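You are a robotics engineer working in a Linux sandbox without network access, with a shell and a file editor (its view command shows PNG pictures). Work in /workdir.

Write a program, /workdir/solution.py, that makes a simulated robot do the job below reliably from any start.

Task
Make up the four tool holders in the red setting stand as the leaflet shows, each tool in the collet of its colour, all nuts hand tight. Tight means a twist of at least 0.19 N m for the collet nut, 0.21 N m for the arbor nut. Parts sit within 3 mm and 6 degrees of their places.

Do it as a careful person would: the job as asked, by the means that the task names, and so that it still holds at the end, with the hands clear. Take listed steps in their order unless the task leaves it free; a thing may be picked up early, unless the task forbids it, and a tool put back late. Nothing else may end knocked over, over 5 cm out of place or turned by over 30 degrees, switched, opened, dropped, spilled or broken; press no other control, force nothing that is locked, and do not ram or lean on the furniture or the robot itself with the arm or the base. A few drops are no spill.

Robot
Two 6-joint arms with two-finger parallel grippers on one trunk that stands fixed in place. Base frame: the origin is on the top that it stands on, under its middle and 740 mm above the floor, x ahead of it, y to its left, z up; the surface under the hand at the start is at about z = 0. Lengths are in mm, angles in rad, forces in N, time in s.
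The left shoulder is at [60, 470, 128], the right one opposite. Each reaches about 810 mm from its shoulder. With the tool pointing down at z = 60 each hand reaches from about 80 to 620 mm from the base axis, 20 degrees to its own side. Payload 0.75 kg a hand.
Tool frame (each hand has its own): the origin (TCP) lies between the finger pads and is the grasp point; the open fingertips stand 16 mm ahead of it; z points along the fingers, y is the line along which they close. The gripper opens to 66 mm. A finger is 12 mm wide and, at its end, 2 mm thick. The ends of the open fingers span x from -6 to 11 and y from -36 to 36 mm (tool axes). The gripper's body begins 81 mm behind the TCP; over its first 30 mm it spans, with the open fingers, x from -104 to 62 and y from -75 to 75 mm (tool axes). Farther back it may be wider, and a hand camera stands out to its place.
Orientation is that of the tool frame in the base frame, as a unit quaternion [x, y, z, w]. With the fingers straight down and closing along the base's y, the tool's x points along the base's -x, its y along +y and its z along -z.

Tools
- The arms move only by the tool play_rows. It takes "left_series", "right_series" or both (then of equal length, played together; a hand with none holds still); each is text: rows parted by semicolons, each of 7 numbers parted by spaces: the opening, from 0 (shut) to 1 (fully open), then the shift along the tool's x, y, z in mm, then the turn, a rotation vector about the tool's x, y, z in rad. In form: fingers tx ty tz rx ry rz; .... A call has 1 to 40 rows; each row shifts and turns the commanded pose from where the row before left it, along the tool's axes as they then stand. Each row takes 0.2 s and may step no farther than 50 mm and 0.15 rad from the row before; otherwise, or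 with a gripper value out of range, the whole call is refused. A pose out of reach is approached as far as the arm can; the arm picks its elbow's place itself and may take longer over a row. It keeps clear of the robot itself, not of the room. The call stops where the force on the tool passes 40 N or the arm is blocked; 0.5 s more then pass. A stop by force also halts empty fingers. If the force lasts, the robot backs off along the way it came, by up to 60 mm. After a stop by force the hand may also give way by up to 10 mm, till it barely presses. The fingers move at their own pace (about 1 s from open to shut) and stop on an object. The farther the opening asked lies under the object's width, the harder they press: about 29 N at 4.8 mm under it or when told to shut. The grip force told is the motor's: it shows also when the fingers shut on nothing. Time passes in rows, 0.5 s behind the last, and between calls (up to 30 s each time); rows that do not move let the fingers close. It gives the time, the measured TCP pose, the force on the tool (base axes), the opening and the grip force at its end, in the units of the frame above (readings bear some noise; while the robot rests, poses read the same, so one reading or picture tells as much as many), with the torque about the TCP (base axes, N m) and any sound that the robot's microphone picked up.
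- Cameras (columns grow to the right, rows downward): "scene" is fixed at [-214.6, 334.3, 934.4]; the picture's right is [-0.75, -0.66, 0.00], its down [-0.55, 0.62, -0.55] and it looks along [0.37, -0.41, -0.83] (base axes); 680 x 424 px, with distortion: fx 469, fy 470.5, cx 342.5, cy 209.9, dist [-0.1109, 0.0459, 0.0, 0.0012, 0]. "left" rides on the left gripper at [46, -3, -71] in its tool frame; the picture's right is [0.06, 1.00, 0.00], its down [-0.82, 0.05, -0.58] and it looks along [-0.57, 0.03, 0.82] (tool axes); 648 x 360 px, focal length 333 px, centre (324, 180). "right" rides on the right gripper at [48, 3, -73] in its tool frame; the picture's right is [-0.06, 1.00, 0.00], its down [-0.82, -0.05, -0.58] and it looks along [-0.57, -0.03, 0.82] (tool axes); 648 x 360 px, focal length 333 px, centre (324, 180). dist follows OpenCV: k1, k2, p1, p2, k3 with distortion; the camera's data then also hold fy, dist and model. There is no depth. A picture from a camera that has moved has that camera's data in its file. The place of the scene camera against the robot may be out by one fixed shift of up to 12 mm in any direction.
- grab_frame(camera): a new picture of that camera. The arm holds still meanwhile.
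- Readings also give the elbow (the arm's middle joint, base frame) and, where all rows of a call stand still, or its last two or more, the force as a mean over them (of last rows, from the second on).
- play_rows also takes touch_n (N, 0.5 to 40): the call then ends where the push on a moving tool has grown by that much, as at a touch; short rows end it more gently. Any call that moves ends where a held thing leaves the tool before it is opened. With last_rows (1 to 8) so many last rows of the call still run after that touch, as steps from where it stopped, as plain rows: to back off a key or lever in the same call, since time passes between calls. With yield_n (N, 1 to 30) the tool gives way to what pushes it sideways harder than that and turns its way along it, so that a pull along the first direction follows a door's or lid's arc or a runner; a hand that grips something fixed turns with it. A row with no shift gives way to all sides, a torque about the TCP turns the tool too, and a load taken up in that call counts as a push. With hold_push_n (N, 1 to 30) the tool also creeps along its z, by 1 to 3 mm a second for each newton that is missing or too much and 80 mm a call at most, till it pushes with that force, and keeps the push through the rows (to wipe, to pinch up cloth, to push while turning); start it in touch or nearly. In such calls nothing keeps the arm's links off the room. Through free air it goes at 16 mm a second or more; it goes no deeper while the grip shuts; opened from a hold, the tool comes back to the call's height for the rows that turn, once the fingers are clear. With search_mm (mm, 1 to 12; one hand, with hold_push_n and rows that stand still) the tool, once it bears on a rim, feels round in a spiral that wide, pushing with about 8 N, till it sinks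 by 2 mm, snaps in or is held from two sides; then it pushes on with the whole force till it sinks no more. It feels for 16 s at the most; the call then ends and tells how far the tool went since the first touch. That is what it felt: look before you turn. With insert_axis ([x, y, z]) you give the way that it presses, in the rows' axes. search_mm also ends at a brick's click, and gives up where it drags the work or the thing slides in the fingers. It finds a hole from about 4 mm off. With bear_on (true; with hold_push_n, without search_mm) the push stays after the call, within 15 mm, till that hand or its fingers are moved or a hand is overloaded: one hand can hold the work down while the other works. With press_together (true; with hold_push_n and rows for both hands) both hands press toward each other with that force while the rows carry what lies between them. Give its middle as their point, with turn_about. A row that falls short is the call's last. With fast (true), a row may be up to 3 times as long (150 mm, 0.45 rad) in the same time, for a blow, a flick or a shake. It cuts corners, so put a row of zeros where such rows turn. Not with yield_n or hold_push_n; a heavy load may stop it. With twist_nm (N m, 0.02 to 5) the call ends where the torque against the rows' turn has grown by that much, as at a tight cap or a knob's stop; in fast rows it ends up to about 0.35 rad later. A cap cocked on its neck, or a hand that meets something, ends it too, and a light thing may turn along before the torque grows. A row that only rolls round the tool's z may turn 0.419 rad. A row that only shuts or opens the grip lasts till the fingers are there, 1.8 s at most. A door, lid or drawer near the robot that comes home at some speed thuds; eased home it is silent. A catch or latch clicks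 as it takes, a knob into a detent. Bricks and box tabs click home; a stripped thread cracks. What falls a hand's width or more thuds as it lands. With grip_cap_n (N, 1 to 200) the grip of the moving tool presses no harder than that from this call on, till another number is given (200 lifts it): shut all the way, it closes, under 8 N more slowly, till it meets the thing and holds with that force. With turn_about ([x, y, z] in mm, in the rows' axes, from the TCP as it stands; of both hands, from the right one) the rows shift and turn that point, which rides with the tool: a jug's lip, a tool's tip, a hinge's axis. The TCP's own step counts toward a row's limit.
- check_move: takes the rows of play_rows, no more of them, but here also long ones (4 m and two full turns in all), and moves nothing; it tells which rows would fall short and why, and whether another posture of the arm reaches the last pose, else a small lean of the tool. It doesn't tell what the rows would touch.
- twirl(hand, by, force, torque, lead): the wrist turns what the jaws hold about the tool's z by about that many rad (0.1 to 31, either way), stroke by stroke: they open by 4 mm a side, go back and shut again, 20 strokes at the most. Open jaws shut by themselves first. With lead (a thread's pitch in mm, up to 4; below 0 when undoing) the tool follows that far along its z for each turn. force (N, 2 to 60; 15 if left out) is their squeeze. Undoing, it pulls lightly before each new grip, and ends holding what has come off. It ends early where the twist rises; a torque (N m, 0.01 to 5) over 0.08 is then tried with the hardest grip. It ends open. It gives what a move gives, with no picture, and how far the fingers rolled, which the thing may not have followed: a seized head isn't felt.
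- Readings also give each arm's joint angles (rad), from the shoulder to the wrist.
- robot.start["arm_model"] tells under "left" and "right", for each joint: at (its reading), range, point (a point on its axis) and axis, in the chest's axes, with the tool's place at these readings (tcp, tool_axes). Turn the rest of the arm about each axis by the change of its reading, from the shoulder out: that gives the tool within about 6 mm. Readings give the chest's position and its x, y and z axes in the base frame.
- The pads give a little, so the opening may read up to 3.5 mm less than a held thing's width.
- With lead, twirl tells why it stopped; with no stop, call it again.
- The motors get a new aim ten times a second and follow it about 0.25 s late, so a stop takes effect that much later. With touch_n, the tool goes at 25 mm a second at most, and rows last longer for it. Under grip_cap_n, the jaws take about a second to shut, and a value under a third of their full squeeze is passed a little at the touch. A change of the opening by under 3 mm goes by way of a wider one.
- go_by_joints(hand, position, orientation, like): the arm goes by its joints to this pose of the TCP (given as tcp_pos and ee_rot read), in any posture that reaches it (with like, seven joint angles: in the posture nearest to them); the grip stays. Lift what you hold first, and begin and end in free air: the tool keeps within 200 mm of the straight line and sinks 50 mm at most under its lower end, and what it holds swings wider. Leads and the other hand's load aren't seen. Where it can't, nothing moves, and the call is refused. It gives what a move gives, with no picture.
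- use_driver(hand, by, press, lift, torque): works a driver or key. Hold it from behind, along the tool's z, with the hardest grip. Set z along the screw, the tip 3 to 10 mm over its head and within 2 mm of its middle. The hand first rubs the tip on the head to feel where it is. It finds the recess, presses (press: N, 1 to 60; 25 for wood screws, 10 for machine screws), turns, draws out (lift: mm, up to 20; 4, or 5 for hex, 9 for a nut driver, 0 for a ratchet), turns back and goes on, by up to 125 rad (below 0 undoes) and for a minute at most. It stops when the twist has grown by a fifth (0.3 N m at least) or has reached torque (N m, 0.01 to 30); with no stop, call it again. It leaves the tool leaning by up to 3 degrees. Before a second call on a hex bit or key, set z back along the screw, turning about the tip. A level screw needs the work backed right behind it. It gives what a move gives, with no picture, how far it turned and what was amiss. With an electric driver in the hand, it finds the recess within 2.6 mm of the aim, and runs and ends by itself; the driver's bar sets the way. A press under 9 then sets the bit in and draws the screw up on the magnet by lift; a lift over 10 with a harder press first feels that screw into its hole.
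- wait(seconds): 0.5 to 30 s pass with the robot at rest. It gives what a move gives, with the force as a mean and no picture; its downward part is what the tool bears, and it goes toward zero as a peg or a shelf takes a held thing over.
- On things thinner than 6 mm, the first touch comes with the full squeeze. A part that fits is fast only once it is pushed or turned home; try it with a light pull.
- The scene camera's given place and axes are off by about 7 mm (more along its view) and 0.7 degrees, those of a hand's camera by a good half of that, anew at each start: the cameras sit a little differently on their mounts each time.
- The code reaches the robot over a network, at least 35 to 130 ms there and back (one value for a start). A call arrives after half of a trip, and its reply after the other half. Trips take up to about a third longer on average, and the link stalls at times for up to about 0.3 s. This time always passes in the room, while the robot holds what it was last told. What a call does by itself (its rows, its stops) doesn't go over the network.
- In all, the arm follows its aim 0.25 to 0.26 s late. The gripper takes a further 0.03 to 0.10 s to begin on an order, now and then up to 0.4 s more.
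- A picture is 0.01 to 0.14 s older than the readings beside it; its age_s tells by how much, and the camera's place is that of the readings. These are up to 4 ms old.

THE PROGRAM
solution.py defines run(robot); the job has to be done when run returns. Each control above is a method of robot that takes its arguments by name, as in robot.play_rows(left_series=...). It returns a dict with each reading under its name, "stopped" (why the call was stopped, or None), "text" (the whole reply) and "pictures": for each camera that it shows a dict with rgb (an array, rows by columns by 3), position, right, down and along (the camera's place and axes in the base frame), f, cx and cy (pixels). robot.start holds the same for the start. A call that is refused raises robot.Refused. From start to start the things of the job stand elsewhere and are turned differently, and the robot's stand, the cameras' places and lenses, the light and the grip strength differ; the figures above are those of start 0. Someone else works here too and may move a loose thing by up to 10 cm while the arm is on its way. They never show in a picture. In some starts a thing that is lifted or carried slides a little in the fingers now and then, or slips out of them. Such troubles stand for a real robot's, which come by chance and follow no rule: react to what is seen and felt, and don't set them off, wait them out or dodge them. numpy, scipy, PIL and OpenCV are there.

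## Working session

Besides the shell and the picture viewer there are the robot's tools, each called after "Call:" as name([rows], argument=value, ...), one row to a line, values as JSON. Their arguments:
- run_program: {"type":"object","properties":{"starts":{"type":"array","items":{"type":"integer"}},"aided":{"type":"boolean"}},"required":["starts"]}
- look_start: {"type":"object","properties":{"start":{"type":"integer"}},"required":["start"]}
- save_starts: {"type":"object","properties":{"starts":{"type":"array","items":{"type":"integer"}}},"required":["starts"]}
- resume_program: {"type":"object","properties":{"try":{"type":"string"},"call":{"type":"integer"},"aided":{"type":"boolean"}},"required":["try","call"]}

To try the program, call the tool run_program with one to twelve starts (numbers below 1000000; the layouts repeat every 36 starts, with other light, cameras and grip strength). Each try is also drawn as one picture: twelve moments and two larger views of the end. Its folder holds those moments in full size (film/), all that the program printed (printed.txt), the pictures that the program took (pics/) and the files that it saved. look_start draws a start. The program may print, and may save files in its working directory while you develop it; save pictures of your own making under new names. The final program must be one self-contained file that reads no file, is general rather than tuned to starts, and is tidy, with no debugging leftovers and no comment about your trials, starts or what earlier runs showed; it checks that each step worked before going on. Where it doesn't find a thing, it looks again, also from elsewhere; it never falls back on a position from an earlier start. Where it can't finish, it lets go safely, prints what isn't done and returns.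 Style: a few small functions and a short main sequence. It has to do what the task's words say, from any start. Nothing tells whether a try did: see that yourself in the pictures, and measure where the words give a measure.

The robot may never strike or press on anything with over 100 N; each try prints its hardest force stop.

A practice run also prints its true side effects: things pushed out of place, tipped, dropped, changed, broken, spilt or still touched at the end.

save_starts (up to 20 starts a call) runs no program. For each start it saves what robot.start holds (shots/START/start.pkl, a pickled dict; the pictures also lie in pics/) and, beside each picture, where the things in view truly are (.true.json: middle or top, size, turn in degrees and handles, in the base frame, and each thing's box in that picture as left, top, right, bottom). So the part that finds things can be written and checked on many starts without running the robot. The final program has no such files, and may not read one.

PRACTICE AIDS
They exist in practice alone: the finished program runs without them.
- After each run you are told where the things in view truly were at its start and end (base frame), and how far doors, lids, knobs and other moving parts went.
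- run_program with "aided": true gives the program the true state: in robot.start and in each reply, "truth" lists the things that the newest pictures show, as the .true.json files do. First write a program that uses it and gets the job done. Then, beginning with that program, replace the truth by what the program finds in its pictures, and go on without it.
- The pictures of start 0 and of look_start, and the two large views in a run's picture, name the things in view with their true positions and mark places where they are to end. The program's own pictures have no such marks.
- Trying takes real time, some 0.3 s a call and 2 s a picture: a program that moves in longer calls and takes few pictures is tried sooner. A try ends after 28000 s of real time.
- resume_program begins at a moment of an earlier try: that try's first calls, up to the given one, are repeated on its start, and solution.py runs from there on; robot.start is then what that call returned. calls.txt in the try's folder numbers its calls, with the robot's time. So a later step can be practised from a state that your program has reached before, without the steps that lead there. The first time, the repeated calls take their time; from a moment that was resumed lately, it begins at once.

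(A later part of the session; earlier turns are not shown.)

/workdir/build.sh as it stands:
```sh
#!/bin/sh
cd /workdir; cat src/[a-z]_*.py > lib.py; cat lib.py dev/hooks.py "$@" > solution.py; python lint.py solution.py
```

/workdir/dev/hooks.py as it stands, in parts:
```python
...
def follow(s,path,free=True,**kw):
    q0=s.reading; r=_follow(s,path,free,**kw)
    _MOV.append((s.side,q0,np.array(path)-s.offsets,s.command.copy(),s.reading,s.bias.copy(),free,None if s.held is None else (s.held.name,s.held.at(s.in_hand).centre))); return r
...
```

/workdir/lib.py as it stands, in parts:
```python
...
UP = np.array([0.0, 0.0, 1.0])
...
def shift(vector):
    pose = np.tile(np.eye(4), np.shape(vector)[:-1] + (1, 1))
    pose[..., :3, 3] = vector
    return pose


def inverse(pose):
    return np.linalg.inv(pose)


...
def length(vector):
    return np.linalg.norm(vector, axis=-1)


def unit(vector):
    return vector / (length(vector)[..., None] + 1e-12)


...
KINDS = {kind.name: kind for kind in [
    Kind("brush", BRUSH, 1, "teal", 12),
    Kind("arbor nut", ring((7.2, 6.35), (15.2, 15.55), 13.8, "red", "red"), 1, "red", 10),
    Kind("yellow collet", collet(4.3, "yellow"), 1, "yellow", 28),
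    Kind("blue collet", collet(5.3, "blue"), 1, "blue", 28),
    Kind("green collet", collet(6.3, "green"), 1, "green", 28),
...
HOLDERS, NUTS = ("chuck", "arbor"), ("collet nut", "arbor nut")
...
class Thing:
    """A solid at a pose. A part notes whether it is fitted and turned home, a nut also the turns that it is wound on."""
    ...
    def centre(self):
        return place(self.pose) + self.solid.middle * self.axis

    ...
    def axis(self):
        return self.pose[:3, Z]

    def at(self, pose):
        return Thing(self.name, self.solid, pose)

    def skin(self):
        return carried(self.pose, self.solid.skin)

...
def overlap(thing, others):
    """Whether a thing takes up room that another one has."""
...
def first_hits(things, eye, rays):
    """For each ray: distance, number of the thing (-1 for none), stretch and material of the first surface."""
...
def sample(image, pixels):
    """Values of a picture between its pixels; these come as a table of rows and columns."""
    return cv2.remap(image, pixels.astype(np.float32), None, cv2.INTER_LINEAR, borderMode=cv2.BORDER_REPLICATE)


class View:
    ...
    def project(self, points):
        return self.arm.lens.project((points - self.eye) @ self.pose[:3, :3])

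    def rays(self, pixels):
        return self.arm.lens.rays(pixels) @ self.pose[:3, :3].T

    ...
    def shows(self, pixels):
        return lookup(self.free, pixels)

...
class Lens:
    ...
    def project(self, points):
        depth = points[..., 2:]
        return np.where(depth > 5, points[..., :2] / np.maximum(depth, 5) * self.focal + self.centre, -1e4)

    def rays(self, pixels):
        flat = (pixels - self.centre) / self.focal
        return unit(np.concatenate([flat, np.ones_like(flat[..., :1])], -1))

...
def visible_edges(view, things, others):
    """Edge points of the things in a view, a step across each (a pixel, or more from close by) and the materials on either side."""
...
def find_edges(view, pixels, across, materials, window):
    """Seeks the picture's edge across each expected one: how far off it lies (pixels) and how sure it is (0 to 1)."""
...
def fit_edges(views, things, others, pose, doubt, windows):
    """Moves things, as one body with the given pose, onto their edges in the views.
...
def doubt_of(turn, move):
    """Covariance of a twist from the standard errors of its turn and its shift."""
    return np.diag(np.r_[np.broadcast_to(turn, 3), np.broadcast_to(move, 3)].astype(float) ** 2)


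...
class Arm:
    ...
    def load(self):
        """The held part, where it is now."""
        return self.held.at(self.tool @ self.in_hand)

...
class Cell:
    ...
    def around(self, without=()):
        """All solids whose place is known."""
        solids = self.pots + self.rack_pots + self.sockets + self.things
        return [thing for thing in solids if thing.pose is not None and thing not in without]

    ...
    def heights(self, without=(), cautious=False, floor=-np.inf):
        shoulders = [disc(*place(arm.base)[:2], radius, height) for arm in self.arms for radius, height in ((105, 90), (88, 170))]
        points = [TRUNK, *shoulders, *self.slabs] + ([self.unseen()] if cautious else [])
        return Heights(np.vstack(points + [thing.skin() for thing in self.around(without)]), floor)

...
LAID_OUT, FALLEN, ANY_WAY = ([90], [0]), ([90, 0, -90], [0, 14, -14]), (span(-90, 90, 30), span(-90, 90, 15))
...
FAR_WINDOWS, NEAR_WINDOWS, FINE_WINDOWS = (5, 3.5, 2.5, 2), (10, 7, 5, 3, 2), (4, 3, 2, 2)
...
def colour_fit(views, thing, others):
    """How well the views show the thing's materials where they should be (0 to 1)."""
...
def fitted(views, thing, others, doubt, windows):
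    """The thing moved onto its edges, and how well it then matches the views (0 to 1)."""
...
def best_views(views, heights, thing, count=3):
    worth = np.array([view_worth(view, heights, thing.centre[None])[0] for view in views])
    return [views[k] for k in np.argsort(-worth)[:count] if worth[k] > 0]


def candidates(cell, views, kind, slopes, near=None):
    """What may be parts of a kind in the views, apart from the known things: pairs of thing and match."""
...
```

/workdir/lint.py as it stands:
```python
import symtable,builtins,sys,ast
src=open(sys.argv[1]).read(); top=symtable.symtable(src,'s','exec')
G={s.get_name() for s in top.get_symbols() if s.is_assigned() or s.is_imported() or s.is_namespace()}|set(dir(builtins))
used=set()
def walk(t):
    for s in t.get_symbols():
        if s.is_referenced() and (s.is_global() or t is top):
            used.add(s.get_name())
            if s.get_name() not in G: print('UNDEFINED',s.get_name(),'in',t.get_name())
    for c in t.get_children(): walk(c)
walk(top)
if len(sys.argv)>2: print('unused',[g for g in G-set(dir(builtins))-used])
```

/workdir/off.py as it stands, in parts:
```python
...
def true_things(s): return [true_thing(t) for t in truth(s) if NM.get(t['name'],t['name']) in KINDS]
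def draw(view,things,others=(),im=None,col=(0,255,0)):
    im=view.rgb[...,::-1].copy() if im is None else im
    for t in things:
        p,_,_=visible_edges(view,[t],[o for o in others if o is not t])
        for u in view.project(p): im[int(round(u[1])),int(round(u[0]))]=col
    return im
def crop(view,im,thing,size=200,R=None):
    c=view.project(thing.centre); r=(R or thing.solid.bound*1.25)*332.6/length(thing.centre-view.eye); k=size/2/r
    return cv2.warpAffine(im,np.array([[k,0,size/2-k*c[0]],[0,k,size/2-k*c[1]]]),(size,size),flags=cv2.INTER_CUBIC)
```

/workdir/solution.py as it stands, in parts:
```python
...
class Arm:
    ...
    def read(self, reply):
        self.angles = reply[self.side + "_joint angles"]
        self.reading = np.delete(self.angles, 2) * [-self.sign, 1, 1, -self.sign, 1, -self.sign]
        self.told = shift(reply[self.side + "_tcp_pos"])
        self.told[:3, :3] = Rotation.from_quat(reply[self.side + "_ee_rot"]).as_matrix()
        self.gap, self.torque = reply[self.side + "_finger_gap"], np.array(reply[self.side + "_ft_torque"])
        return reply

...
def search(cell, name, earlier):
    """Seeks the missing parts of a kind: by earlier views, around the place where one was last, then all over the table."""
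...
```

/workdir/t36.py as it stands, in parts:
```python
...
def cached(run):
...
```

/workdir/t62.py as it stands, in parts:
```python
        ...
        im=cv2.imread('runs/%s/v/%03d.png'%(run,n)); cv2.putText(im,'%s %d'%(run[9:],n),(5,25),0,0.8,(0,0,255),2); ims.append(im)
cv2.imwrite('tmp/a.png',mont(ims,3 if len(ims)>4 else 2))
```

```bash
cd /workdir; cat > final.py <<'E'
"""Builds the clean solution.py from src/ (drops the development lines)."""
import glob, re, ast, sys
text = "".join(open(f).read() for f in sorted(glob.glob("src/[a-z]_*.py")))
lines = [l for l in text.split("\n") if not re.match(r"\s*(dbg|trn|checkpoint)\(", l)]
text = re.sub(r"\n{4,}", "\n\n\n", "\n".join(lines)).rstrip() + "\n"
ast.parse(text)
assert not re.search(r"\b(dbg|trn|checkpoint)\(|view\.n\b", text)
open(sys.argv[1] if len(sys.argv) > 1 else "solution.py", "w").write(text)
print(len(text.split("\n")), "lines")
E
python final.py && python lint.py solution.py x; cat t64.py; cat t36.py; cat off.py
```

```text
2241 lines
UNDEFINED self in top
UNDEFINED self in top
UNDEFINED points in top
unused ['run']
# collects candidates of follow-up looks with labels
from t36 import *
import multiprocessing as mp
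def work(run):
    out=[]
    try: cell,sv,views=cached(run)
    except Exception as e: return out
    L=open('runs/%s/log.txt'%run).read()
    seen=set()
    for m in re.finditer(r' p(\d+)\] follow up ([a-z ]+) (\d\.\d+) \[(.*)\]',L):
        n,name,pt=int(m[1]),m[2],np.array(m[4].split(),float)
        if n+1>=len(views): continue
        key=(name,tuple((pt/15).round())); 
        if key in seen: continue
        seen.add(key)
        close=views[n:n+2]
        if any(not v.shows(v.project(pt)) or length(v.eye-pt)>380 for v in close): continue
        T={}
        for v in close:
            for t in v.info['truth'] or []:
                if NM.get(t['name'],t['name']) in KINDS: T[t['name'],tuple(t['centre'])]=t
        T=[(true_thing(t),t) for t in T.values()]
        same=lambda t:t.name==name or t.name in HOLDERS and name in HOLDERS
        C=[]
        for t,mt in candidates(cell,close,KINDS[name],ANY_WAY,pt):
            d=[(length(t.centre-o.centre),o,r) for o,r in T]; d=min(d,key=lambda e:e[0]) if d else (999,None,None)
            tilt=np.degrees(np.arccos(t.axis[Z]))
            lab='x'
            if d[0]<18 and same(d[1]): lab='T' if min(abs(tilt-d[2]['tilt']),abs(180-tilt-d[2]['tilt']) if name in EITHER_WAY_UP or 60<tilt<120 else 999)<12 else 'w'
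            elif any(overlap(t,[o]) or length(t.centre-o.centre)<25 for o,r in T): lab='o' if not same(d[1]) else 'w'
            C.append((t.pose,mt,lab))
        there=any(same(o) and length((o.centre-pt)[:2])<55 for o,r in T)
        out.append((run,n,name,pt,there,C))
    return out
if __name__=='__main__':
    runs=[d[5:] for d in sorted(glob.glob('runs/0*')) if d[5:8]>='019' and os.path.exists(d+'/cal.pkl') and 'follow up' in open(d+'/log.txt').read()]
    R=sum(mp.Pool(2).map(work,runs,1),[]); pickle.dump(R,open('tmp/follow.pkl','wb'))
    print(len(R),sum(r[4] for r in R))
from off import *
import lib,sys
lib.dbg=lambda *a:None
def prep(run):
    cell,views=open_run(run)
    n=int(re.search(r' p(\d+)\] CHECKPOINT',open('runs/%s/log.txt'%run).read())[1]) if run>'012' else len(views)
    views=[v for v in views[:n] if v.gap>60]; note_fixtures(cell,views); return cell,views
if __name__=='__main__':
  for run in sys.argv[1:]:
    cell,views=prep(run); T=[t for t in true_things(int(run.split('start')[1])%36) if t.name in HOLDERS]
    for name in HOLDERS:
        F=candidates(cell,views,KINDS[name])
        def lab(t):
            d=min([(length(t.centre-o.centre),i) for i,o in enumerate(T)]); o=T[d[1]]; return '%s%d:%.0f'%(o.name[0],d[1],d[0]) if d[0]<40 else 'x'
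        print(run,name,*['%.2f(%s)'%(m,lab(t)) for t,m in F[:7]])
def cached(run):
    f='tmp/fix_%s.pkl'%run
    cell,views=open_run(run)
    m=re.search(r' p(\d+)\] CHECKPOINT',open('runs/%s/log.txt'%run).read()); n=int(m[1]) if m and run>'012' else len(views)
    sv=[v for v in views[:n] if v.gap>60]
    if not os.path.exists(f):
        note_fixtures(cell,sv); pickle.dump((cell.board,cell.slabs,[t.pose for t in cell.sockets],[t.pose for t in cell.rack_pots]),open(f,'wb'))
    cell.board,cell.slabs,a,b=pickle.load(open(f,'rb')); cell.sockets=[Thing("socket",socket(6),p) for p in a]; cell.rack_pots=[Thing('rack',RACK_POT,p) for p in b]; cell.surveyed=True
    return cell,sv,views
import pickle,glob,re,os,time
from lib import *
from mont import load,mont
from truths import truth
np.set_printoptions(suppress=True,precision=2,linewidth=200)
def open_run(run):
    s=int(run.split('start')[1]); d='runs/'+run
    class R: start=load(s%36)
    cell=Cell(R); err,st,sg,greys=pickle.load(open(d+'/cal.pkl','rb')); views=[]; cell.set_stand(st)
    arms={a.side:a for a in cell.arms}
    P=[pickle.load(open(f,'rb')) for f in sorted(glob.glob(d+'/v/*.pkl'))]
    for p in P: a=arms[p['side']]; a.built_mount,a.built_shoulder=p['built_mount'],p['shoulder']
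    for a,e,g in zip(cell.arms,err,greys): a.set_errors(e); a.lens.grey=g
    cell.sightings=[(arms[x[0]],)+tuple(x[1:]) for x in sg]
    for i,p in enumerate(P):
        v=View(arms[p['side']],cv2.imread(d+'/v/%03d.png'%i)[...,::-1].copy(),p['reading'],p['gap']); v.n=i; v.info=p; views.append(v)
    return cell,views
NM={'collet chuck':'chuck','brush arbor':'arbor','spacer sleeve':'spacer','deburring brush':'brush','brush washer':'washer'}
def true_thing(t):
    so=KINDS[NM.get(t['name'],t['name'])].solid; a,b=np.radians([t['yaw'],t['tilt']]); ax=np.array([np.cos(a)*np.sin(b),np.sin(a)*np.sin(b),np.cos(b)])
    return Thing(NM.get(t['name'],t['name']),so,pointing(np.array(t['centre'])-so.middle*ax,ax))
def true_things(s): return [true_thing(t) for t in truth(s) if NM.get(t['name'],t['name']) in KINDS]
def draw(view,things,others=(),im=None,col=(0,255,0)):
    im=view.rgb[...,::-1].copy() if im is None else im
    for t in things:
        p,_,_=visible_edges(view,[t],[o for o in others if o is not t])
        for u in view.project(p): im[int(round(u[1])),int(round(u[0]))]=col
    return im
def crop(view,im,thing,size=200,R=None):
    c=view.project(thing.centre); r=(R or thing.solid.bound*1.25)*332.6/length(thing.centre-view.eye); k=size/2/r
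    return cv2.warpAffine(im,np.array([[k,0,size/2-k*c[0]],[0,k,size/2-k*c[1]]]),(size,size),flags=cv2.INTER_CUBIC)
```

```bash
cd /workdir; cat > t65.py <<'E'
import pickle,numpy as np,collections
R=pickle.load(open('tmp/follow.pkl','rb'))
np.set_printoptions(suppress=True,precision=2,linewidth=200)
by=collections.defaultdict(list)
for run,n,name,pt,there,C in R:
    b={l:max([m for p,m,ll in C if ll==l],default=0) for l in 'Twox'}
    by[name].append((run,n,there,b))
for name,L in by.items():
    print(name,len(L))
    print('  there :',' '.join('%.2f/%.2f/%.2f'%(b['T'],b['w'],max(b['o'],b['x'])) for r,n,t,b in L if t))
    print('  absent:',' '.join('%.2f'%v for v in sorted([max(b.values()) for r,n,t,b in L if not t],reverse=True)[:25]))
E
python t65.py
```

```text
collet nut 31
  there : 0.53/0.28/0.00 0.29/0.20/0.00 0.35/0.23/0.00 0.38/0.29/0.00 0.32/0.25/0.00 0.37/0.20/0.00
  absent: 0.50 0.42 0.37 0.36 0.33 0.32 0.31 0.30 0.29 0.28 0.27 0.27 0.26 0.23 0.22 0.20 0.20 0.16 0.16 0.15 0.12 0.12 0.09 0.08 0.08
reamer 19
  there : 0.57/0.34/0.19 0.63/0.00/0.00 0.71/0.37/0.00 0.65/0.16/0.00 0.76/0.10/0.13 0.56/0.11/0.00 0.50/0.23/0.24 0.75/0.16/0.06 0.79/0.11/0.00 0.63/0.00/0.09 0.67/0.00/0.00 0.47/0.00/0.26 0.65/0.13/0.00
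  absent: 0.76 0.65 0.11 0.08 0.06 0.00
arbor 132
  there : 0.48/0.01/0.08 0.53/0.09/0.01 0.00/0.10/0.07 0.27/0.23/0.05 0.33/0.11/0.04 0.35/0.08/0.07 0.03/0.03/0.05 0.00/0.09/0.05 0.34/0.13/0.00 0.49/0.10/0.09 0.00/0.22/0.02 0.34/0.18/0.04 0.31/0.00/0.08 0.40/0.00/0.04 0.23/0.18/0.12 0.44/0.08/0.12 0.42/0.05/0.15 0.11/0.17/0.14 0.00/0.09/0.00 0.00/0.22/0.07 0.00/0.35/0.05 0.34/0.05/0.07 0.00/0.07/0.07 0.00/0.07/0.08 0.51/0.06/0.02 0.49/0.11/0.00 0.53/0.12/0.01
  absent: 0.53 0.40 0.39 0.35 0.32 0.26 0.26 0.23 0.22 0.21 0.20 0.20 0.18 0.18 0.16 0.16 0.15 0.14 0.14 0.14 0.13 0.12 0.12 0.12 0.11
chuck 81
  there : 0.48/0.08/0.00 0.51/0.12/0.07 0.55/0.10/0.08 0.55/0.11/0.03 0.51/0.10/0.16 0.45/0.00/0.14 0.55/0.12/0.18 0.64/0.09/0.03 0.60/0.00/0.00 0.52/0.12/0.06 0.37/0.06/0.03 0.00/0.16/0.16 0.42/0.12/0.17 0.49/0.12/0.03 0.47/0.17/0.01 0.54/0.07/0.08 0.00/0.28/0.04 0.22/0.13/0.11 0.40/0.23/0.00
  absent: 0.35 0.34 0.33 0.31 0.31 0.30 0.28 0.27 0.26 0.25 0.23 0.20 0.18 0.17 0.16 0.16 0.16 0.14 0.12 0.11 0.11 0.10 0.09 0.09 0.08
spacer 1
  there : 0.44/0.29/0.22
  absent: 
yellow collet 4
  there : 0.49/0.15/0.00 0.48/0.32/0.00 0.62/0.26/0.00 0.49/0.00/0.00
  absent: 
drill 7
  there : 0.45/0.00/0.28 0.45/0.00/0.48 0.44/0.18/0.57 0.45/0.32/0.00 0.46/0.00/0.56 0.47/0.39/0.55 0.47/0.40/0.10
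  absent: 
end mill 1
  there : 0.00/0.46/0.27
  absent: 
brush 2
  there : 0.60/0.36/0.00 0.69/0.32/0.00
  absent: 
washer 2
  there : 
  absent: 0.59 0.40
arbor nut 1
  there : 
  absent: 0.51
green collet 1
  there : 0.64/0.12/0.10
  absent: 
blue collet 1
  there : 0.61/0.10/0.09
  absent: 
```

```bash
cd /workdir; cat mont.py | head -30; cat > t66.py <<'E'
from t36 import *
R=pickle.load(open('tmp/follow.pkl','rb'))
mode=sys.argv[1]
items=[]
for run,n,name,pt,there,C in R:
    if not C: continue
    if mode=='x':
        F=[c for c in C if c[2] in 'ox' and c[1]>0.27]
    else:
        F=[c for c in C if c[2]=='T'][:1]; F=[c for c in F if c[1]<0.4]
    if F: items.append((run,n,name,F[0]))
ims=[];cur=None
for run,n,name,(pose,m,lab) in items:
    if cur!=run: cell,sv,views=cached(run); cur=run
    t=Thing(name,KINDS[name].solid,pose)
    row=[crop(v,draw(v,[t],cell.around()),t,130,R=max(40,t.solid.bound*1.25)) for v in views[n:n+2]]
    im=np.hstack(row); cv2.putText(im,'%d %s %.2f%s'%(len(ims),name[:9],m,lab),(2,12),0,0.45,(0,0,255),1); ims.append(im)
    print(len(ims)-1,run,n,name,'%.2f'%m,lab,t.centre.round(),t.axis)
while len(ims)%6: ims.append(0*ims[0])
cv2.imwrite('tmp/a.png',np.vstack([np.hstack(ims[i:i+6]) for i in range(0,len(ims),6)]))
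E
python t66.py x
```

```text
import pickle,sys,numpy as np,cv2
def load(s): return pickle.load(open(f'shots/{s}/start.pkl','rb'))
def mont(ims,cols):
    h=max(i.shape[0] for i in ims); w=max(i.shape[1] for i in ims)
    rows=(len(ims)+cols-1)//cols
    M=np.zeros((rows*h,cols*w,3),np.uint8)
    for k,i in enumerate(ims): M[k//cols*h:k//cols*h+i.shape[0],k%cols*w:k%cols*w+i.shape[1]]=i
    return M
if __name__=='__main__':
    cam=sys.argv[1]; ss=[int(a) for a in sys.argv[3:]]
    ims=[]
    for s in ss:
        im=load(s)['pictures'][cam]['rgb'][:,:,::-1].copy()
        cv2.putText(im,str(s),(5,25),0,0.9,(0,0,255),2); ims.append(im)
    cv2.imwrite(sys.argv[2],mont(ims,3))
0 021_start3 143 arbor 0.35 x [359. 476.  46.] [ 0.99 -0.14  0.08]
1 021_start8 205 arbor 0.32 x [176. 270.  23.] [ 0.86 -0.51 -0.01]
2 021_start8 390 arbor 0.53 x [350. 315. 109.] [-0.93 -0.14  0.34]
3 021_start9 181 chuck 0.28 x [444. 450. 107.] [-0.23  0.97 -0.01]
4 021_start9 389 chuck 0.31 x [476. 477. 107.] [-0.05 -1.    0.  ]
5 023_start14 105 drill 0.28 x [142. -21.  27.] [ 0.52  0.69 -0.5 ]
6 023_start14 111 drill 0.48 x [149. -16.  67.] [ 0.32 -0.4   0.86]
7 023_start16 93 arbor 0.39 x [149. 543. 107.] [ 1.   -0.01  0.04]
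8 023_start16 212 arbor 0.40 x [119. 565. 107.] [-0.01 -1.   -0.01]
9 023_start9 171 drill 0.57 x [ 85. 188.  51.] [ 0.75 -0.43 -0.51]
10 026_start9 54 collet nut 0.30 x [299. 443.  34.] [-0.97 -0.23 -0.04]
11 026_start9 56 collet nut 0.33 o [375. 204.  33.] [0.29 0.96 0.01]
12 026_start9 66 collet nut 0.29 x [441. 476.  45.] [-0.97 -0.23  0.04]
13 026_start9 77 collet nut 0.31 x [445. 513.  45.] [ 0.99 -0.11 -0.  ]
14 027_start21 37 chuck 0.35 x [ 213. -728.   59.] [-0.01  0.88  0.48]
15 027_start22 104 drill 0.56 x [ 493. -239.   27.] [ 0.71 -0.49 -0.5 ]
16 027_start24 117 drill 0.55 x [ 471. -487.   51.] [ 0.82  0.31 -0.48]
17 027_start26 169 washer 0.40 x [ 329. -309.   18.] [-1.   -0.09  0.01]
18 027_start26 183 washer 0.59 x [ 338. -258.   29.] [-0.91 -0.01  0.4 ]
19 027_start27 210 arbor nut 0.51 x [ 335. -414.   30.] [ 0. -0.  1.]
20 027_start29 164 chuck 0.33 x [ 519. -788.   44.] [ 0.01  0.97 -0.25]
21 027_start29 166 chuck 0.34 x [ 386. -827.   48.] [-0.    0.86  0.51]
22 027_start29 194 chuck 0.30 x [ 162. -788.   44.] [ 0.01  0.98 -0.22]
23 027_start29 294 collet nut 0.36 x [229. 289.  21.] [ 0.88  0.48 -0.01]
24 027_start29 304 collet nut 0.32 x [276. 377.  22.] [-0.12  0.84 -0.53]
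25 027_start29 311 collet nut 0.37 x [318. 316.  45.] [ 0.83 -0.56 -0.01]
26 027_start29 321 collet nut 0.50 x [331. 306.  22.] [ 0.84  0.11 -0.53]
27 027_start29 347 collet nut 0.28 x [167. 270.  34.] [-0.89 -0.12 -0.44]
28 027_start29 351 collet nut 0.42 x [267. 375.  24.] [ 0.14 -0.9   0.42]
```

View /workdir/tmp/a.png

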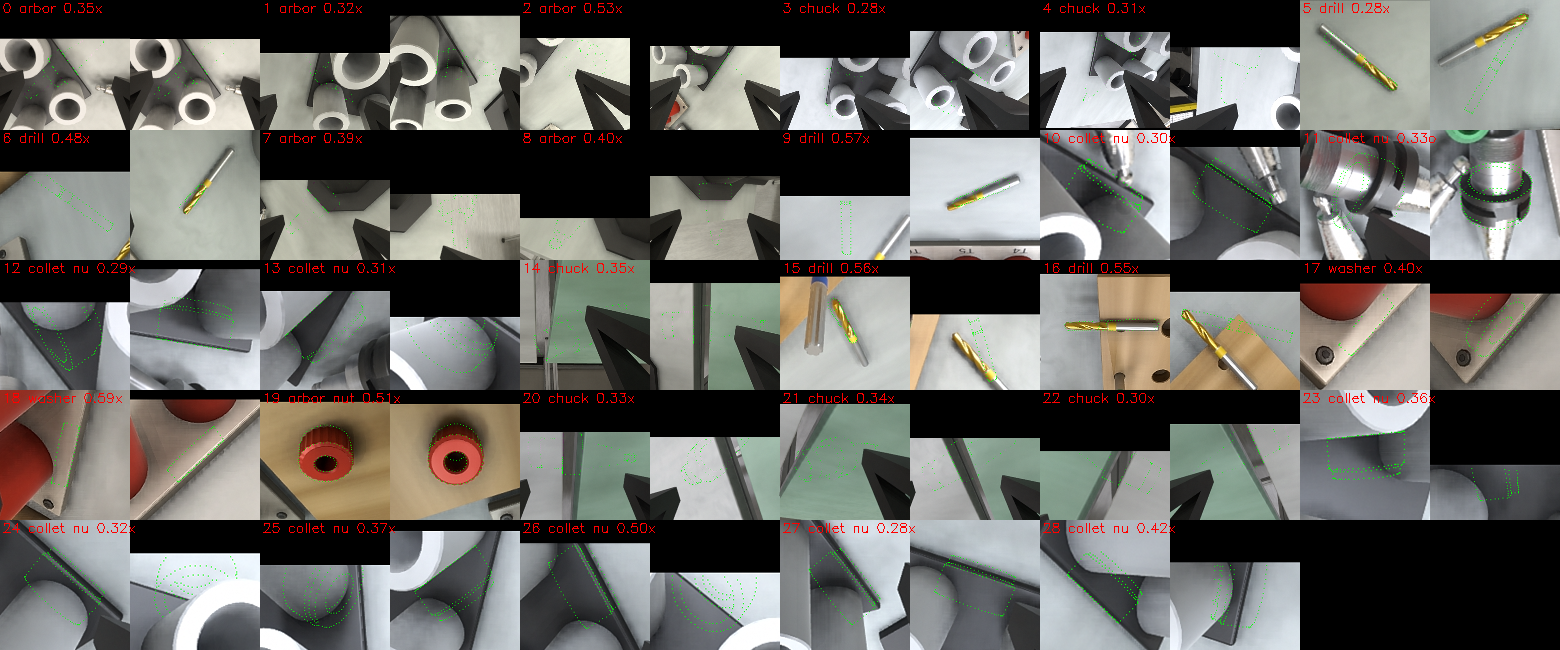

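```bash
cd /workdir; cat > t67.py <<'E'
from t36 import *
import multiprocessing as mp
R=pickle.load(open('tmp/follow.pkl','rb'))
def feats(view,thing,others):
    t,m=fitted([view],thing,others,doubt_of(0.03,1.5),FINE_WINDOWS) if abs(thing.axis[Z])>0.95 else (None,0)
    middle = thing.pose @ shift(thing.solid.middle * UP)
    pose, _, share = fit_edges([view], [thing], others, middle, doubt_of(0.03,1.5), (5,3,2,2))
    t = thing.at(pose @ shift(-thing.solid.middle * UP))
    p,a,mat=visible_edges(view,[t],others)
    if len(p)<10: return dict(share=0,vis=0,n=len(p),col=0,grain=0,dirs=np.zeros(4),sect=np.zeros(6),gd=np.zeros(4),move=0,cnt=np.zeros(4))
    px=view.project(p); off,sure=find_edges(view,px,a,mat,2); f=sure*(np.abs(off)<1.2)
    sk=t.skin()[::len(t.solid.skin)//150]; spx=view.project(sk); sh=view.shows(spx)
    _,which,_,_=first_hits([t]+list(others),view.eye,view.rays(spx)); vis=np.mean(sh&(which<=0))
    ax=view.project(t.centre+t.axis)-view.project(t.centre); ref=np.arctan2(ax[1],ax[0])
    d=(np.round((np.arctan2(a[:,1],a[:,0])-ref)/(np.pi/4))%4).astype(int)
    c=px-view.project(t.centre); s=(np.round((np.arctan2(c[:,1],c[:,0])-ref)/(np.pi/3))%6).astype(int)
    (u,v),g=unit(a).T,sample(view.grain,px[None])[0]; vote=(u*u-v*v)*g[:,0]+2*u*v*g[:,1]
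    mean=lambda x,k,n:np.bincount(k,x,n)/(np.bincount(k,minlength=n)+2)
    return dict(share=share,vis=vis,n=len(p),col=colour_fit([view],t,others),grain=vote.mean(),dirs=mean(f,d,4),sect=mean(f,s,6),gd=mean(vote,d,4),move=length(t.centre-thing.centre),cnt=np.bincount(d,minlength=4))
def work(run):
    cell,sv,views=cached(run); out=[]
    for r,n,name,pt,there,C in R:
        if r!=run: continue
        for pose,m,lab in C:
            if m>0.15 or lab=='T':
                t=Thing(name,KINDS[name].solid,pose); out.append((run,n,name,m,lab,pose,[feats(v,t,cell.around()) for v in views[n:n+2]]))
    return out
if __name__=='__main__':
    F=sum(mp.Pool(2).map(work,sorted({r[0] for r in R}),1),[]); pickle.dump(F,open('tmp/feat.pkl','wb')); print(len(F))
E
time python t67.py
cat > t68.py <<'E'
import pickle,numpy as np,sys
F=pickle.load(open('tmp/feat.pkl','rb'))
np.set_printoptions(suppress=True,precision=2,linewidth=250)
def show(e):
    print(e[0][:3],e[0][9:],e[1],e[2][:6],'%.2f'%e[3],e[4],*[' | sh %.2f vis %.2f col %.2f gr %.2f'%(f['share'],f['vis'],f['col'],f['grain'])+' d'+''.join('%d'%min(9,x*10) for x in f['dirs'])+' s'+''.join('%d'%min(9,x*10) for x in f['sect'])+' g'+''.join('%d'%np.clip(x*10,0,9) for x in f['gd']) for f in e[6]])
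if __name__=='__main__':
  for e in F:
    if e[4] in 'ox' and e[3]>0.27: show(e)
  print()
  for e in F:
    if e[4]=='T' and e[3]<0.42 and e[3]>0.15 and e[3]==max(x[3] for x in F if x[:3]==e[:3] and x[4]=='T'): show(e)
E
python t68.py
```

```text
363
021 3 143 arbor 0.35 x  | sh 0.36 vis 0.89 col 1.00 gr 0.32 d5000 s016370 g5000  | sh 0.39 vis 0.88 col 1.00 gr 0.32 d6000 s017370 g5000
021 8 205 arbor 0.32 x  | sh 0.04 vis 0.45 col 1.00 gr 0.00 d0000 s000000 g0000  | sh 0.34 vis 0.78 col 1.00 gr 0.25 d4000 s810001 g4001
021 8 390 arbor 0.53 x  | sh 0.02 vis 0.58 col 0.00 gr -0.00 d0000 s000000 g0000  | sh 0.52 vis 0.68 col 0.85 gr 0.42 d7000 s008471 g6000
021 9 181 chuck 0.28 x  | sh 0.10 vis 0.77 col 0.96 gr 0.06 d0020 s102000 g0010  | sh 0.28 vis 0.76 col 1.00 gr 0.32 d3100 s160100 g4000
021 9 389 chuck 0.31 x  | sh 0.31 vis 0.70 col 1.00 gr 0.29 d4000 s700021 g4010  | sh 0.01 vis 0.43 col 0.00 gr 0.00 d0000 s000000 g0000
023 14 105 drill 0.28 x  | sh 0.58 vis 1.00 col 1.00 gr 0.54 d2453 s502624 g0070  | sh 0.07 vis 1.00 col 0.00 gr 0.05 d1102 s100000 g0001
023 14 111 drill 0.48 x  | sh 0.01 vis 0.77 col 0.00 gr -0.02 d0000 s000000 g0000  | sh 0.49 vis 1.00 col 0.96 gr 0.47 d3341 s303762 g0160
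023 14 111 drill 0.47 x  | sh 0.00 vis 0.71 col 0.00 gr 0.00 d0000 s000000 g0000  | sh 0.49 vis 1.00 col 0.93 gr 0.56 d3440 s403510 g0161
023 14 111 drill 0.40 x  | sh 0.01 vis 0.77 col 0.00 gr 0.00 d0000 s000000 g0000  | sh 0.49 vis 1.00 col 0.49 gr 0.49 d1253 s405740 g0061
023 16 93 arbor 0.39 x  | sh 0.38 vis 0.77 col 1.00 gr 0.35 d5000 s260005 g5000  | sh 0.03 vis 0.53 col 0.00 gr 0.01 d0000 s000000 g0000
023 16 212 arbor 0.40 x  | sh 0.01 vis 0.17 col 0.50 gr 0.00 d0000 s000000 g0000  | sh 0.40 vis 0.73 col 1.00 gr 0.35 d6000 s007170 g5000
023 9 171 drill 0.57 x  | sh 0.00 vis 0.49 col 0.00 gr 0.00 d0000 s000000 g0000  | sh 0.58 vis 1.00 col 1.00 gr 0.55 d1264 s306663 g0070
026 9 54 collet 0.30 x  | sh 0.14 vis 0.97 col 1.00 gr 0.20 d1000 s210101 g3000  | sh 0.43 vis 1.00 col 1.00 gr 0.41 d4100 s450005 g4200
026 9 54 collet 0.28 x  | sh 0.28 vis 0.64 col 1.00 gr 0.36 d4100 s003220 g6100  | sh 0.03 vis 0.87 col 1.00 gr 0.09 d0000 s000000 g1000
026 9 56 collet 0.33 o  | sh 0.03 vis 0.84 col 0.00 gr -0.09 d0000 s000000 g0000  | sh 0.34 vis 1.00 col 1.00 gr 0.34 d0364 s053034 g1362
026 9 66 collet 0.29 x  | sh 0.06 vis 0.74 col 1.00 gr 0.03 d0200 s030000 g0200  | sh 0.41 vis 1.00 col 0.46 gr 0.31 d4001 s007870 g3003
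026 9 77 collet 0.31 x  | sh 0.31 vis 0.94 col 0.75 gr 0.28 d4000 s007850 g3000  | sh 0.02 vis 0.53 col 0.00 gr -0.05 d0000 s000000 g0000
026 9 77 collet 0.31 x  | sh 0.02 vis 0.93 col 0.00 gr -0.14 d0000 s000000 g0000  | sh 0.31 vis 0.81 col 1.00 gr 0.27 d3000 s017800 g3000
027 21 37 chuck 0.35 x  | sh 0.05 vis 0.73 col 0.00 gr -0.01 d0000 s100000 g0000  | sh 0.35 vis 0.94 col 0.76 gr 0.33 d5000 s440003 g5000
027 21 37 chuck 0.35 x  | sh 0.05 vis 0.88 col 0.00 gr 0.01 d0000 s100000 g0000  | sh 0.35 vis 0.99 col 0.93 gr 0.32 d5000 s260006 g5000
027 21 37 chuck 0.31 x  | sh 0.05 vis 0.82 col 0.00 gr -0.01 d0000 s100000 g0000  | sh 0.31 vis 0.98 col 0.87 gr 0.33 d4000 s330004 g5000
027 22 104 drill 0.56 x  | sh 0.54 vis 1.00 col 0.96 gr 0.52 d2554 s602470 g0353  | sh 0.04 vis 0.58 col 0.00 gr 0.06 d0000 s000000 g0110
027 22 104 drill 0.38 x  | sh 0.41 vis 1.00 col 1.00 gr 0.45 d1332 s163500 g0152  | sh 0.01 vis 0.25 col 0.50 gr 0.00 d0000 s000000 g0000
027 22 104 drill 0.32 x  | sh 0.32 vis 1.00 col 0.72 gr 0.42 d0132 s101452 g0050  | sh 0.22 vis 0.45 col 0.00 gr 0.02 d1012 s000100 g0200
027 24 117 drill 0.55 x  | sh 0.56 vis 1.00 col 1.00 gr 0.54 d4451 s402740 g0060  | sh 0.12 vis 1.00 col 0.17 gr 0.08 d0312 s100000 g1101
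027 24 117 drill 0.43 x  | sh 0.41 vis 1.00 col 1.00 gr 0.35 d1041 s250453 g0050  | sh 0.10 vis 1.00 col 0.00 gr 0.04 d0010 s101100 g0000
027 24 117 drill 0.33 x  | sh 0.32 vis 1.00 col 0.96 gr 0.34 d0231 s101511 g0050  | sh 0.10 vis 0.73 col 0.00 gr 0.02 d0310 s010100 g0100
027 26 169 washer 0.40 x  | sh 0.57 vis 1.00 col 1.00 gr 0.47 d6300 s102564 g5100  | sh 0.11 vis 0.95 col 0.84 gr 0.20 d1000 s002010 g3000
027 26 169 washer 0.37 x  | sh 0.64 vis 1.00 col 1.00 gr 0.46 d6000 s671118 g5000  | sh 0.18 vis 1.00 col 0.89 gr 0.21 d1240 s010023 g2002
027 26 183 washer 0.59 x  | sh 0.54 vis 1.00 col 0.91 gr 0.43 d5003 s017471 g5001  | sh 0.67 vis 1.00 col 1.00 gr 0.59 d7110 s118681 g6000
027 26 183 washer 0.55 x  | sh 0.37 vis 1.00 col 0.77 gr 0.29 d4210 s102460 g4000  | sh 0.78 vis 0.89 col 0.87 gr 0.49 d7004 s006570 g5001
027 26 183 washer 0.48 x  | sh 0.59 vis 1.00 col 0.95 gr 0.40 d6010 s117481 g4000  | sh 0.64 vis 1.00 col 1.00 gr 0.58 d6010 s018680 g6000
027 26 183 washer 0.45 x  | sh 0.35 vis 1.00 col 0.75 gr 0.42 d3000 s033550 g4001  | sh 0.55 vis 1.00 col 1.00 gr 0.50 d5203 s127461 g6002
027 27 210 arbor  0.51 x  | sh 0.66 vis 1.00 col 1.00 gr 0.67 d5566 s766247 g6655  | sh 0.64 vis 1.00 col 1.00 gr 0.65 d5566 s665347 g5565
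027 27 210 arbor  0.29 x  | sh 0.20 vis 1.00 col 1.00 gr 0.15 d1131 s024011 g0231  | sh 0.42 vis 1.00 col 1.00 gr 0.46 d4442 s331752 g4353
027 27 210 arbor  0.28 x  | sh 0.38 vis 1.00 col 1.00 gr 0.39 d3343 s323442 g2353  | sh 0.41 vis 1.00 col 1.00 gr 0.37 d4334 s322735 g3343
027 29 164 chuck 0.33 x  | sh 0.33 vis 0.99 col 0.94 gr 0.31 d5000 s440004 g5000  | sh 0.02 vis 0.89 col 0.00 gr -0.01 d0000 s000010 g0000
027 29 166 chuck 0.34 x  | sh 0.04 vis 0.88 col 0.00 gr 0.01 d0100 s000000 g0000  | sh 0.32 vis 0.91 col 0.88 gr 0.37 d4000 s330003 g6000
027 29 194 chuck 0.30 x  | sh 0.32 vis 0.69 col 0.67 gr 0.31 d4000 s330000 g4000  | sh 0.37 vis 0.86 col 0.56 gr 0.40 d5000 s340004 g6000
027 29 294 collet 0.36 x  | sh 0.36 vis 1.00 col 0.69 gr 0.29 d4000 s007860 g3000  | sh 0.02 vis 0.38 col 1.00 gr 0.02 d0000 s000000 g0001
027 29 294 collet 0.29 x  | sh 0.31 vis 1.00 col 0.67 gr 0.27 d3000 s007840 g3000  | sh 0.01 vis 0.65 col 1.00 gr -0.01 d0000 s000000 g0000
027 29 304 collet 0.32 x  | sh 0.32 vis 1.00 col 0.79 gr 0.41 d3000 s440003 g5100  | sh 0.00 vis 0.58 col 0.00 gr -0.01 d0000 s000000 g0000
027 29 311 collet 0.37 x  | sh 0.05 vis 0.72 col 0.82 gr 0.06 d0000 s000001 g1000  | sh 0.37 vis 1.00 col 1.00 gr 0.32 d4003 s004872 g3103
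027 29 321 collet 0.50 x  | sh 0.51 vis 0.97 col 1.00 gr 0.48 d5000 s650007 g5200  | sh 0.00 vis 0.60 col 0.00 gr 0.03 d0000 s000000 g1000
027 29 321 collet 0.36 x  | sh 0.47 vis 0.99 col 1.00 gr 0.45 d5100 s550006 g5200  | sh 0.02 vis 0.33 col 0.00 gr 0.10 d0000 s000000 g2000
027 29 321 collet 0.30 x  | sh 0.28 vis 0.97 col 1.00 gr 0.35 d3000 s230004 g4000  | sh 0.00 vis 0.12 col 0.00 gr 0.01 d0000 s000000 g0000
027 29 347 collet 0.28 x  | sh 0.23 vis 1.00 col 1.00 gr 0.34 d2400 s210023 g4200  | sh 0.31 vis 1.00 col 0.93 gr 0.35 d3001 s330004 g4001
027 29 351 collet 0.42 x  | sh 0.42 vis 0.99 col 1.00 gr 0.35 d4200 s007770 g4200  | sh 0.02 vis 0.67 col 0.00 gr 0.06 d0000 s000000 g1000
027 29 351 collet 0.41 x  | sh 0.39 vis 1.00 col 1.00 gr 0.31 d4001 s007871 g3001  | sh 0.10 vis 0.46 col 0.00 gr 0.04 d1000 s100001 g1100
027 29 351 collet 0.39 x  | sh 0.40 vis 1.00 col 0.83 gr 0.29 d4002 s007871 g3002  | sh 0.11 vis 0.74 col 0.00 gr 0.17 d1000 s020001 g2000

021 8 51 arbor 0.27 T  | sh 0.40 vis 0.95 col 1.00 gr 0.30 d3152 s611225 g1241  | sh 0.24 vis 0.85 col 1.00 gr 0.32 d2212 s121143 g4323
021 8 53 arbor 0.33 T  | sh 0.43 vis 0.94 col 0.75 gr 0.24 d4333 s157432 g2021  | sh 0.35 vis 0.87 col 1.00 gr 0.24 d3232 s144532 g2121
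021 8 73 arbor 0.35 T  | sh 0.11 vis 0.17 col 1.00 gr 0.10 d1002 s100001 g1001  | sh 0.35 vis 0.82 col 1.00 gr 0.32 d2143 s053323 g0142
021 8 279 arbor 0.34 T  | sh 0.54 vis 0.92 col 1.00 gr 0.34 d5353 s721635 g2343  | sh 0.33 vis 0.93 col 1.00 gr 0.43 d3423 s124246 g3435
021 8 347 arbor 0.18 T  | sh 0.28 vis 0.97 col 1.00 gr 0.19 d4122 s320431 g2011  | sh 0.03 vis 0.51 col 0.07 gr -0.08 d0000 s000000 g0000
021 8 446 arbor 0.34 T  | sh 0.37 vis 0.92 col 1.00 gr 0.27 d3231 s156710 g3020  | sh 0.51 vis 0.72 col 1.00 gr 0.32 d5354 s316634 g2131
021 9 48 arbor 0.31 T  | sh 0.43 vis 1.00 col 1.00 gr 0.31 d4233 s256542 g3121  | sh 0.42 vis 1.00 col 1.00 gr 0.19 d4133 s035474 g1021
021 9 71 arbor 0.40 T  | sh 0.39 vis 1.00 col 1.00 gr 0.32 d5332 s122664 g4322  | sh 0.48 vis 0.99 col 1.00 gr 0.23 d4443 s155645 g1021
021 9 76 arbor 0.23 T  | sh 0.39 vis 1.00 col 1.00 gr 0.20 d4133 s325531 g2020  | sh 0.40 vis 1.00 col 1.00 gr 0.23 d4133 s124454 g1020
023 16 170 arbor 0.34 T  | sh 0.30 vis 1.00 col 1.00 gr 0.24 d3122 s412221 g2021  | sh 0.44 vis 1.00 col 1.00 gr 0.33 d3252 s641412 g1143
026 9 36 collet 0.29 T  | sh 0.36 vis 1.00 col 1.00 gr 0.65 d1354 s224144 g5667  | sh 0.38 vis 1.00 col 1.00 gr 0.52 d2353 s444133 g4465
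026 9 203 collet 0.35 T  | sh 0.47 vis 1.00 col 1.00 gr 0.61 d3444 s544245 g5556  | sh 0.40 vis 1.00 col 1.00 gr 0.54 d2354 s343234 g4465
027 22 150 collet 0.38 T  | sh 0.44 vis 1.00 col 1.00 gr 0.57 d4344 s434345 g5555  | sh 0.42 vis 1.00 col 1.00 gr 0.53 d3343 s244532 g5554
027 26 69 chuck 0.37 T  | sh 0.40 vis 1.00 col 1.00 gr 0.40 d3343 s505540 g2352  | sh 0.41 vis 0.95 col 1.00 gr 0.40 d2353 s346521 g2343
027 27 132 chuck 0.42 T  | sh 0.44 vis 1.00 col 1.00 gr 0.36 d3454 s425445 g3141  | sh 0.41 vis 1.00 col 1.00 gr 0.30 d3443 s361362 g2232
027 29 37 chuck 0.31 T  | sh 0.42 vis 0.95 col 1.00 gr 0.23 d3341 s252573 g1230  | sh 0.36 vis 1.00 col 1.00 gr 0.22 d3141 s217562 g0140
027 29 152 chuck 0.22 T  | sh 0.13 vis 0.66 col 1.00 gr 0.13 d0111 s010211 g0020  | sh 0.30 vis 0.95 col 1.00 gr 0.31 d3231 s310024 g3232
027 29 221 chuck 0.40 T  | sh 0.61 vis 0.76 col 1.00 gr 0.45 d5373 s634675 g3452  | sh 0.38 vis 0.91 col 1.00 gr 0.45 d4143 s334214 g3354
027 29 272 collet 0.32 T  | sh 0.46 vis 1.00 col 1.00 gr 0.59 d3455 s455225 g5556  | sh 0.49 vis 1.00 col 1.00 gr 0.60 d3464 s355444 g5565
027 29 394 collet 0.37 T  | sh 0.50 vis 1.00 col 1.00 gr 0.61 d3555 s455335 g5656  | sh 0.58 vis 1.00 col 1.00 gr 0.65 d4665 s564366 g5665
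real	0m42.535s
user	1m10.182s
sys	0m2.815s
```

```bash
cd /workdir; cat > t69.py <<'E'
from t68 import *
def sc(f,mode):
    d=f['dirs']; c=min(1,f['col']/0.7)
    if mode=='geo': return np.exp(np.log(d+0.01).mean())*c
    if mode=='geog': return np.exp(np.log(d+0.01).mean())*c*np.clip(f['grain']/0.27,0,1)
    if mode=='mix': return np.exp(np.log((d+np.maximum(f['gd'],0))/2+0.01).mean())*c
    if mode=='low3': return np.sort(d)[:3].mean()*c
for mode in ('geo','geog','mix','low3'):
  for comb in ('min','gm'):
    def S(e):
        s=[sc(f,mode) for f in e[6]]
        return min(s) if comb=='min' else np.sqrt(np.prod(s))
    T={};W={};Xs=[]
    for e in F:
        if e[2]=='arbor nut': continue
        if e[4]=='T': T[e[:3]]=max(T.get(e[:3],0),S(e))
        elif e[4]=='w': W[e[:3]]=max(W.get(e[:3],0),S(e))
        else: Xs.append(S(e))
    print(mode,comb,'T low',np.sort(list(T.values()))[:14],'\n     X high',np.sort(Xs)[::-1][:8],' w>T',[(k[0][4:],k[1],k[2],'%.2f %.2f'%(W[k],T.get(k,0))) for k in W if W[k]>max(0.15,T.get(k,0))])
E
python t69.py
```

```text
geo min T low [0.   0.   0.03 0.06 0.06 0.07 0.07 0.08 0.1  0.11 0.11 0.12 0.13 0.13] 
     X high [0.19 0.13 0.11 0.1  0.09 0.09 0.08 0.08]  w>T [('start16', 163, 'arbor', '0.25 0.00'), ('start21', 132, 'yellow collet', '0.28 0.21'), ('start21', 163, 'end mill', '0.17 0.00'), ('start27', 37, 'chuck', '0.25 0.00')]
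geo gm T low [0.   0.03 0.11 0.11 0.12 0.13 0.13 0.13 0.14 0.14 0.16 0.16 0.19 0.2 ] 
     X high [0.2  0.15 0.15 0.12 0.11 0.1  0.1  0.1 ]  w>T [('start16', 119, 'arbor', '0.19 0.00'), ('start16', 163, 'arbor', '0.30 0.00'), ('start21', 163, 'end mill', '0.17 0.00'), ('start27', 37, 'chuck', '0.29 0.00'), ('start29', 83, 'chuck', '0.16 0.00')]
geog min T low [0.   0.   0.01 0.03 0.03 0.06 0.06 0.06 0.07 0.07 0.08 0.11 0.11 0.13] 
     X high [0.19 0.13 0.11 0.1  0.09 0.09 0.08 0.07]  w>T [('start16', 163, 'arbor', '0.20 0.00'), ('start21', 132, 'yellow collet', '0.27 0.21')]
geog gm T low [0.   0.   0.03 0.05 0.11 0.11 0.12 0.13 0.13 0.13 0.14 0.14 0.16 0.16] 
     X high [0.2  0.15 0.13 0.1  0.1  0.1  0.09 0.09]  w>T [('start16', 163, 'arbor', '0.27 0.00'), ('start21', 163, 'end mill', '0.15 0.00'), ('start27', 37, 'chuck', '0.19 0.00')]
mix min T low [0.   0.   0.03 0.06 0.06 0.07 0.08 0.08 0.09 0.11 0.12 0.12 0.13 0.17] 
     X high [0.13 0.1  0.09 0.08 0.08 0.08 0.08 0.08]  w>T [('start16', 163, 'arbor', '0.21 0.00'), ('start21', 132, 'yellow collet', '0.28 0.25'), ('start27', 37, 'chuck', '0.18 0.00')]
mix gm T low [0.   0.02 0.09 0.1  0.11 0.12 0.12 0.12 0.12 0.13 0.18 0.18 0.18 0.19] 
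     X high [0.14 0.13 0.1  0.1  0.1  0.1  0.09 0.09]  w>T [('start16', 119, 'arbor', '0.18 0.00'), ('start16', 163, 'arbor', '0.27 0.00'), ('start27', 37, 'chuck', '0.21 0.00'), ('start29', 83, 'chuck', '0.15 0.00')]
low3 min T low [0.   0.   0.02 0.06 0.08 0.1  0.11 0.11 0.14 0.15 0.15 0.16 0.16 0.17] 
     X high [0.15 0.13 0.13 0.09 0.08 0.07 0.06 0.06]  w>T [('start16', 163, 'arbor', '0.20 0.00'), ('start21', 132, 'yellow collet', '0.25 0.18'), ('start21', 163, 'end mill', '0.16 0.00'), ('start27', 37, 'chuck', '0.23 0.00')]
low3 gm T low [0.   0.02 0.09 0.1  0.12 0.13 0.17 0.17 0.18 0.19 0.19 0.19 0.19 0.2 ] 
     X high [0.16 0.16 0.14 0.1  0.1  0.09 0.09 0.08]  w>T [('start16', 119, 'arbor', '0.16 0.00'), ('start16', 163, 'arbor', '0.26 0.00'), ('start21', 163, 'end mill', '0.20 0.00'), ('start27', 37, 'chuck', '0.27 0.00'), ('start29', 83, 'chuck', '0.16 0.00')]
```

```bash
cd /workdir; cat > tmp/new1.py <<'E'
def evidence(view, thing, others):
    """How well a view shows a thing's edges (0 to 1). Every direction counts, so that one long edge will not do."""
    points, across, materials = visible_edges(view, [thing], others)
    if len(points) < 10:
        return 0.0
    pixels, (u, v) = view.project(points), unit(across).T
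    off, sure = find_edges(view, pixels, across, materials, 2)
    grain = sample(view.grain, pixels[None])[0]
    votes = (sure * (np.abs(off) < 1.2) + (u * u - v * v) * grain[:, 0] + 2 * u * v * grain[:, 1]) / 2
    along = view.project(thing.centre + thing.axis) - view.project(thing.centre)
    sector = np.round((np.arctan2(v, u) - np.arctan2(along[1], along[0])) / (np.pi / 4)).astype(int) % 4
    return np.prod(np.maximum(np.bincount(sector, votes, 4) / (np.bincount(sector, minlength=4) + 2), 0) + 0.01) ** 0.25

def moved_onto(views, thing, others, doubt, windows):
    middle = shift(thing.solid.middle * UP)
    return thing.at(fit_edges(views, [thing], others, thing.pose @ middle, doubt, windows)[0] @ inverse(middle))

def newscores(views, thing, others):
    each = [moved_onto([view], thing, others, doubt_of(0.03, 1.5), (4, 2)) if len(views) > 1 else thing for view in views]
    return np.array([[evidence(view, own, others), colour_fit([view], own, others), evidence(view, thing, others)] for view, own in zip(views, each)]), colour_fit(views, thing, others)
E
cat > t70.py <<'E'
# survey + look benchmark of the new match
from t36 import *
import multiprocessing as mp
exec(open('tmp/new1.py').read())
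def label(t,T):
    d=min([(length(t.centre-o.centre),i) for i,o in enumerate(T)]); o=T[d[1]]
    same=o.name==t.name or o.name in HOLDERS and t.name in HOLDERS
    return 'T' if same and d[0]<16 and (o.name==t.name) else 'h' if same and d[0]<16 else 'w' if same and d[0]<45 else 'o' if any(overlap(t,[o]) for o in T) else 'x'
def work(run):
    out=[]
    try: cell,sv,views=cached(run)
    except Exception as e: return out
    T=true_things(int(run.split('start')[1])%36); H=cell.heights()
    for name in KINDS:
        for t,m in candidates(cell,sv,KINDS[name],LAID_OUT):
            if m>0.1: out.append((run,name,m,label(t,T),t.pose,newscores(best_views(sv,H,t),t,cell.around())))
    return out
if __name__=='__main__':
    runs=[d[5:] for d in sorted(glob.glob('runs/0*')) if d[5:8]>='021' and os.path.exists(d+'/cal.pkl')]
    runs=list({r.split('_')[1]:r for r in runs}.values()); print(len(runs))
    R=sum(mp.Pool(2).map(work,runs,1),[]); pickle.dump(R,open('tmp/surv.pkl','wb')); print(len(R))
E
time python t70.py
```

```text
23
561
real	6m55.244s
user	13m14.796s
sys	0m4.722s
```

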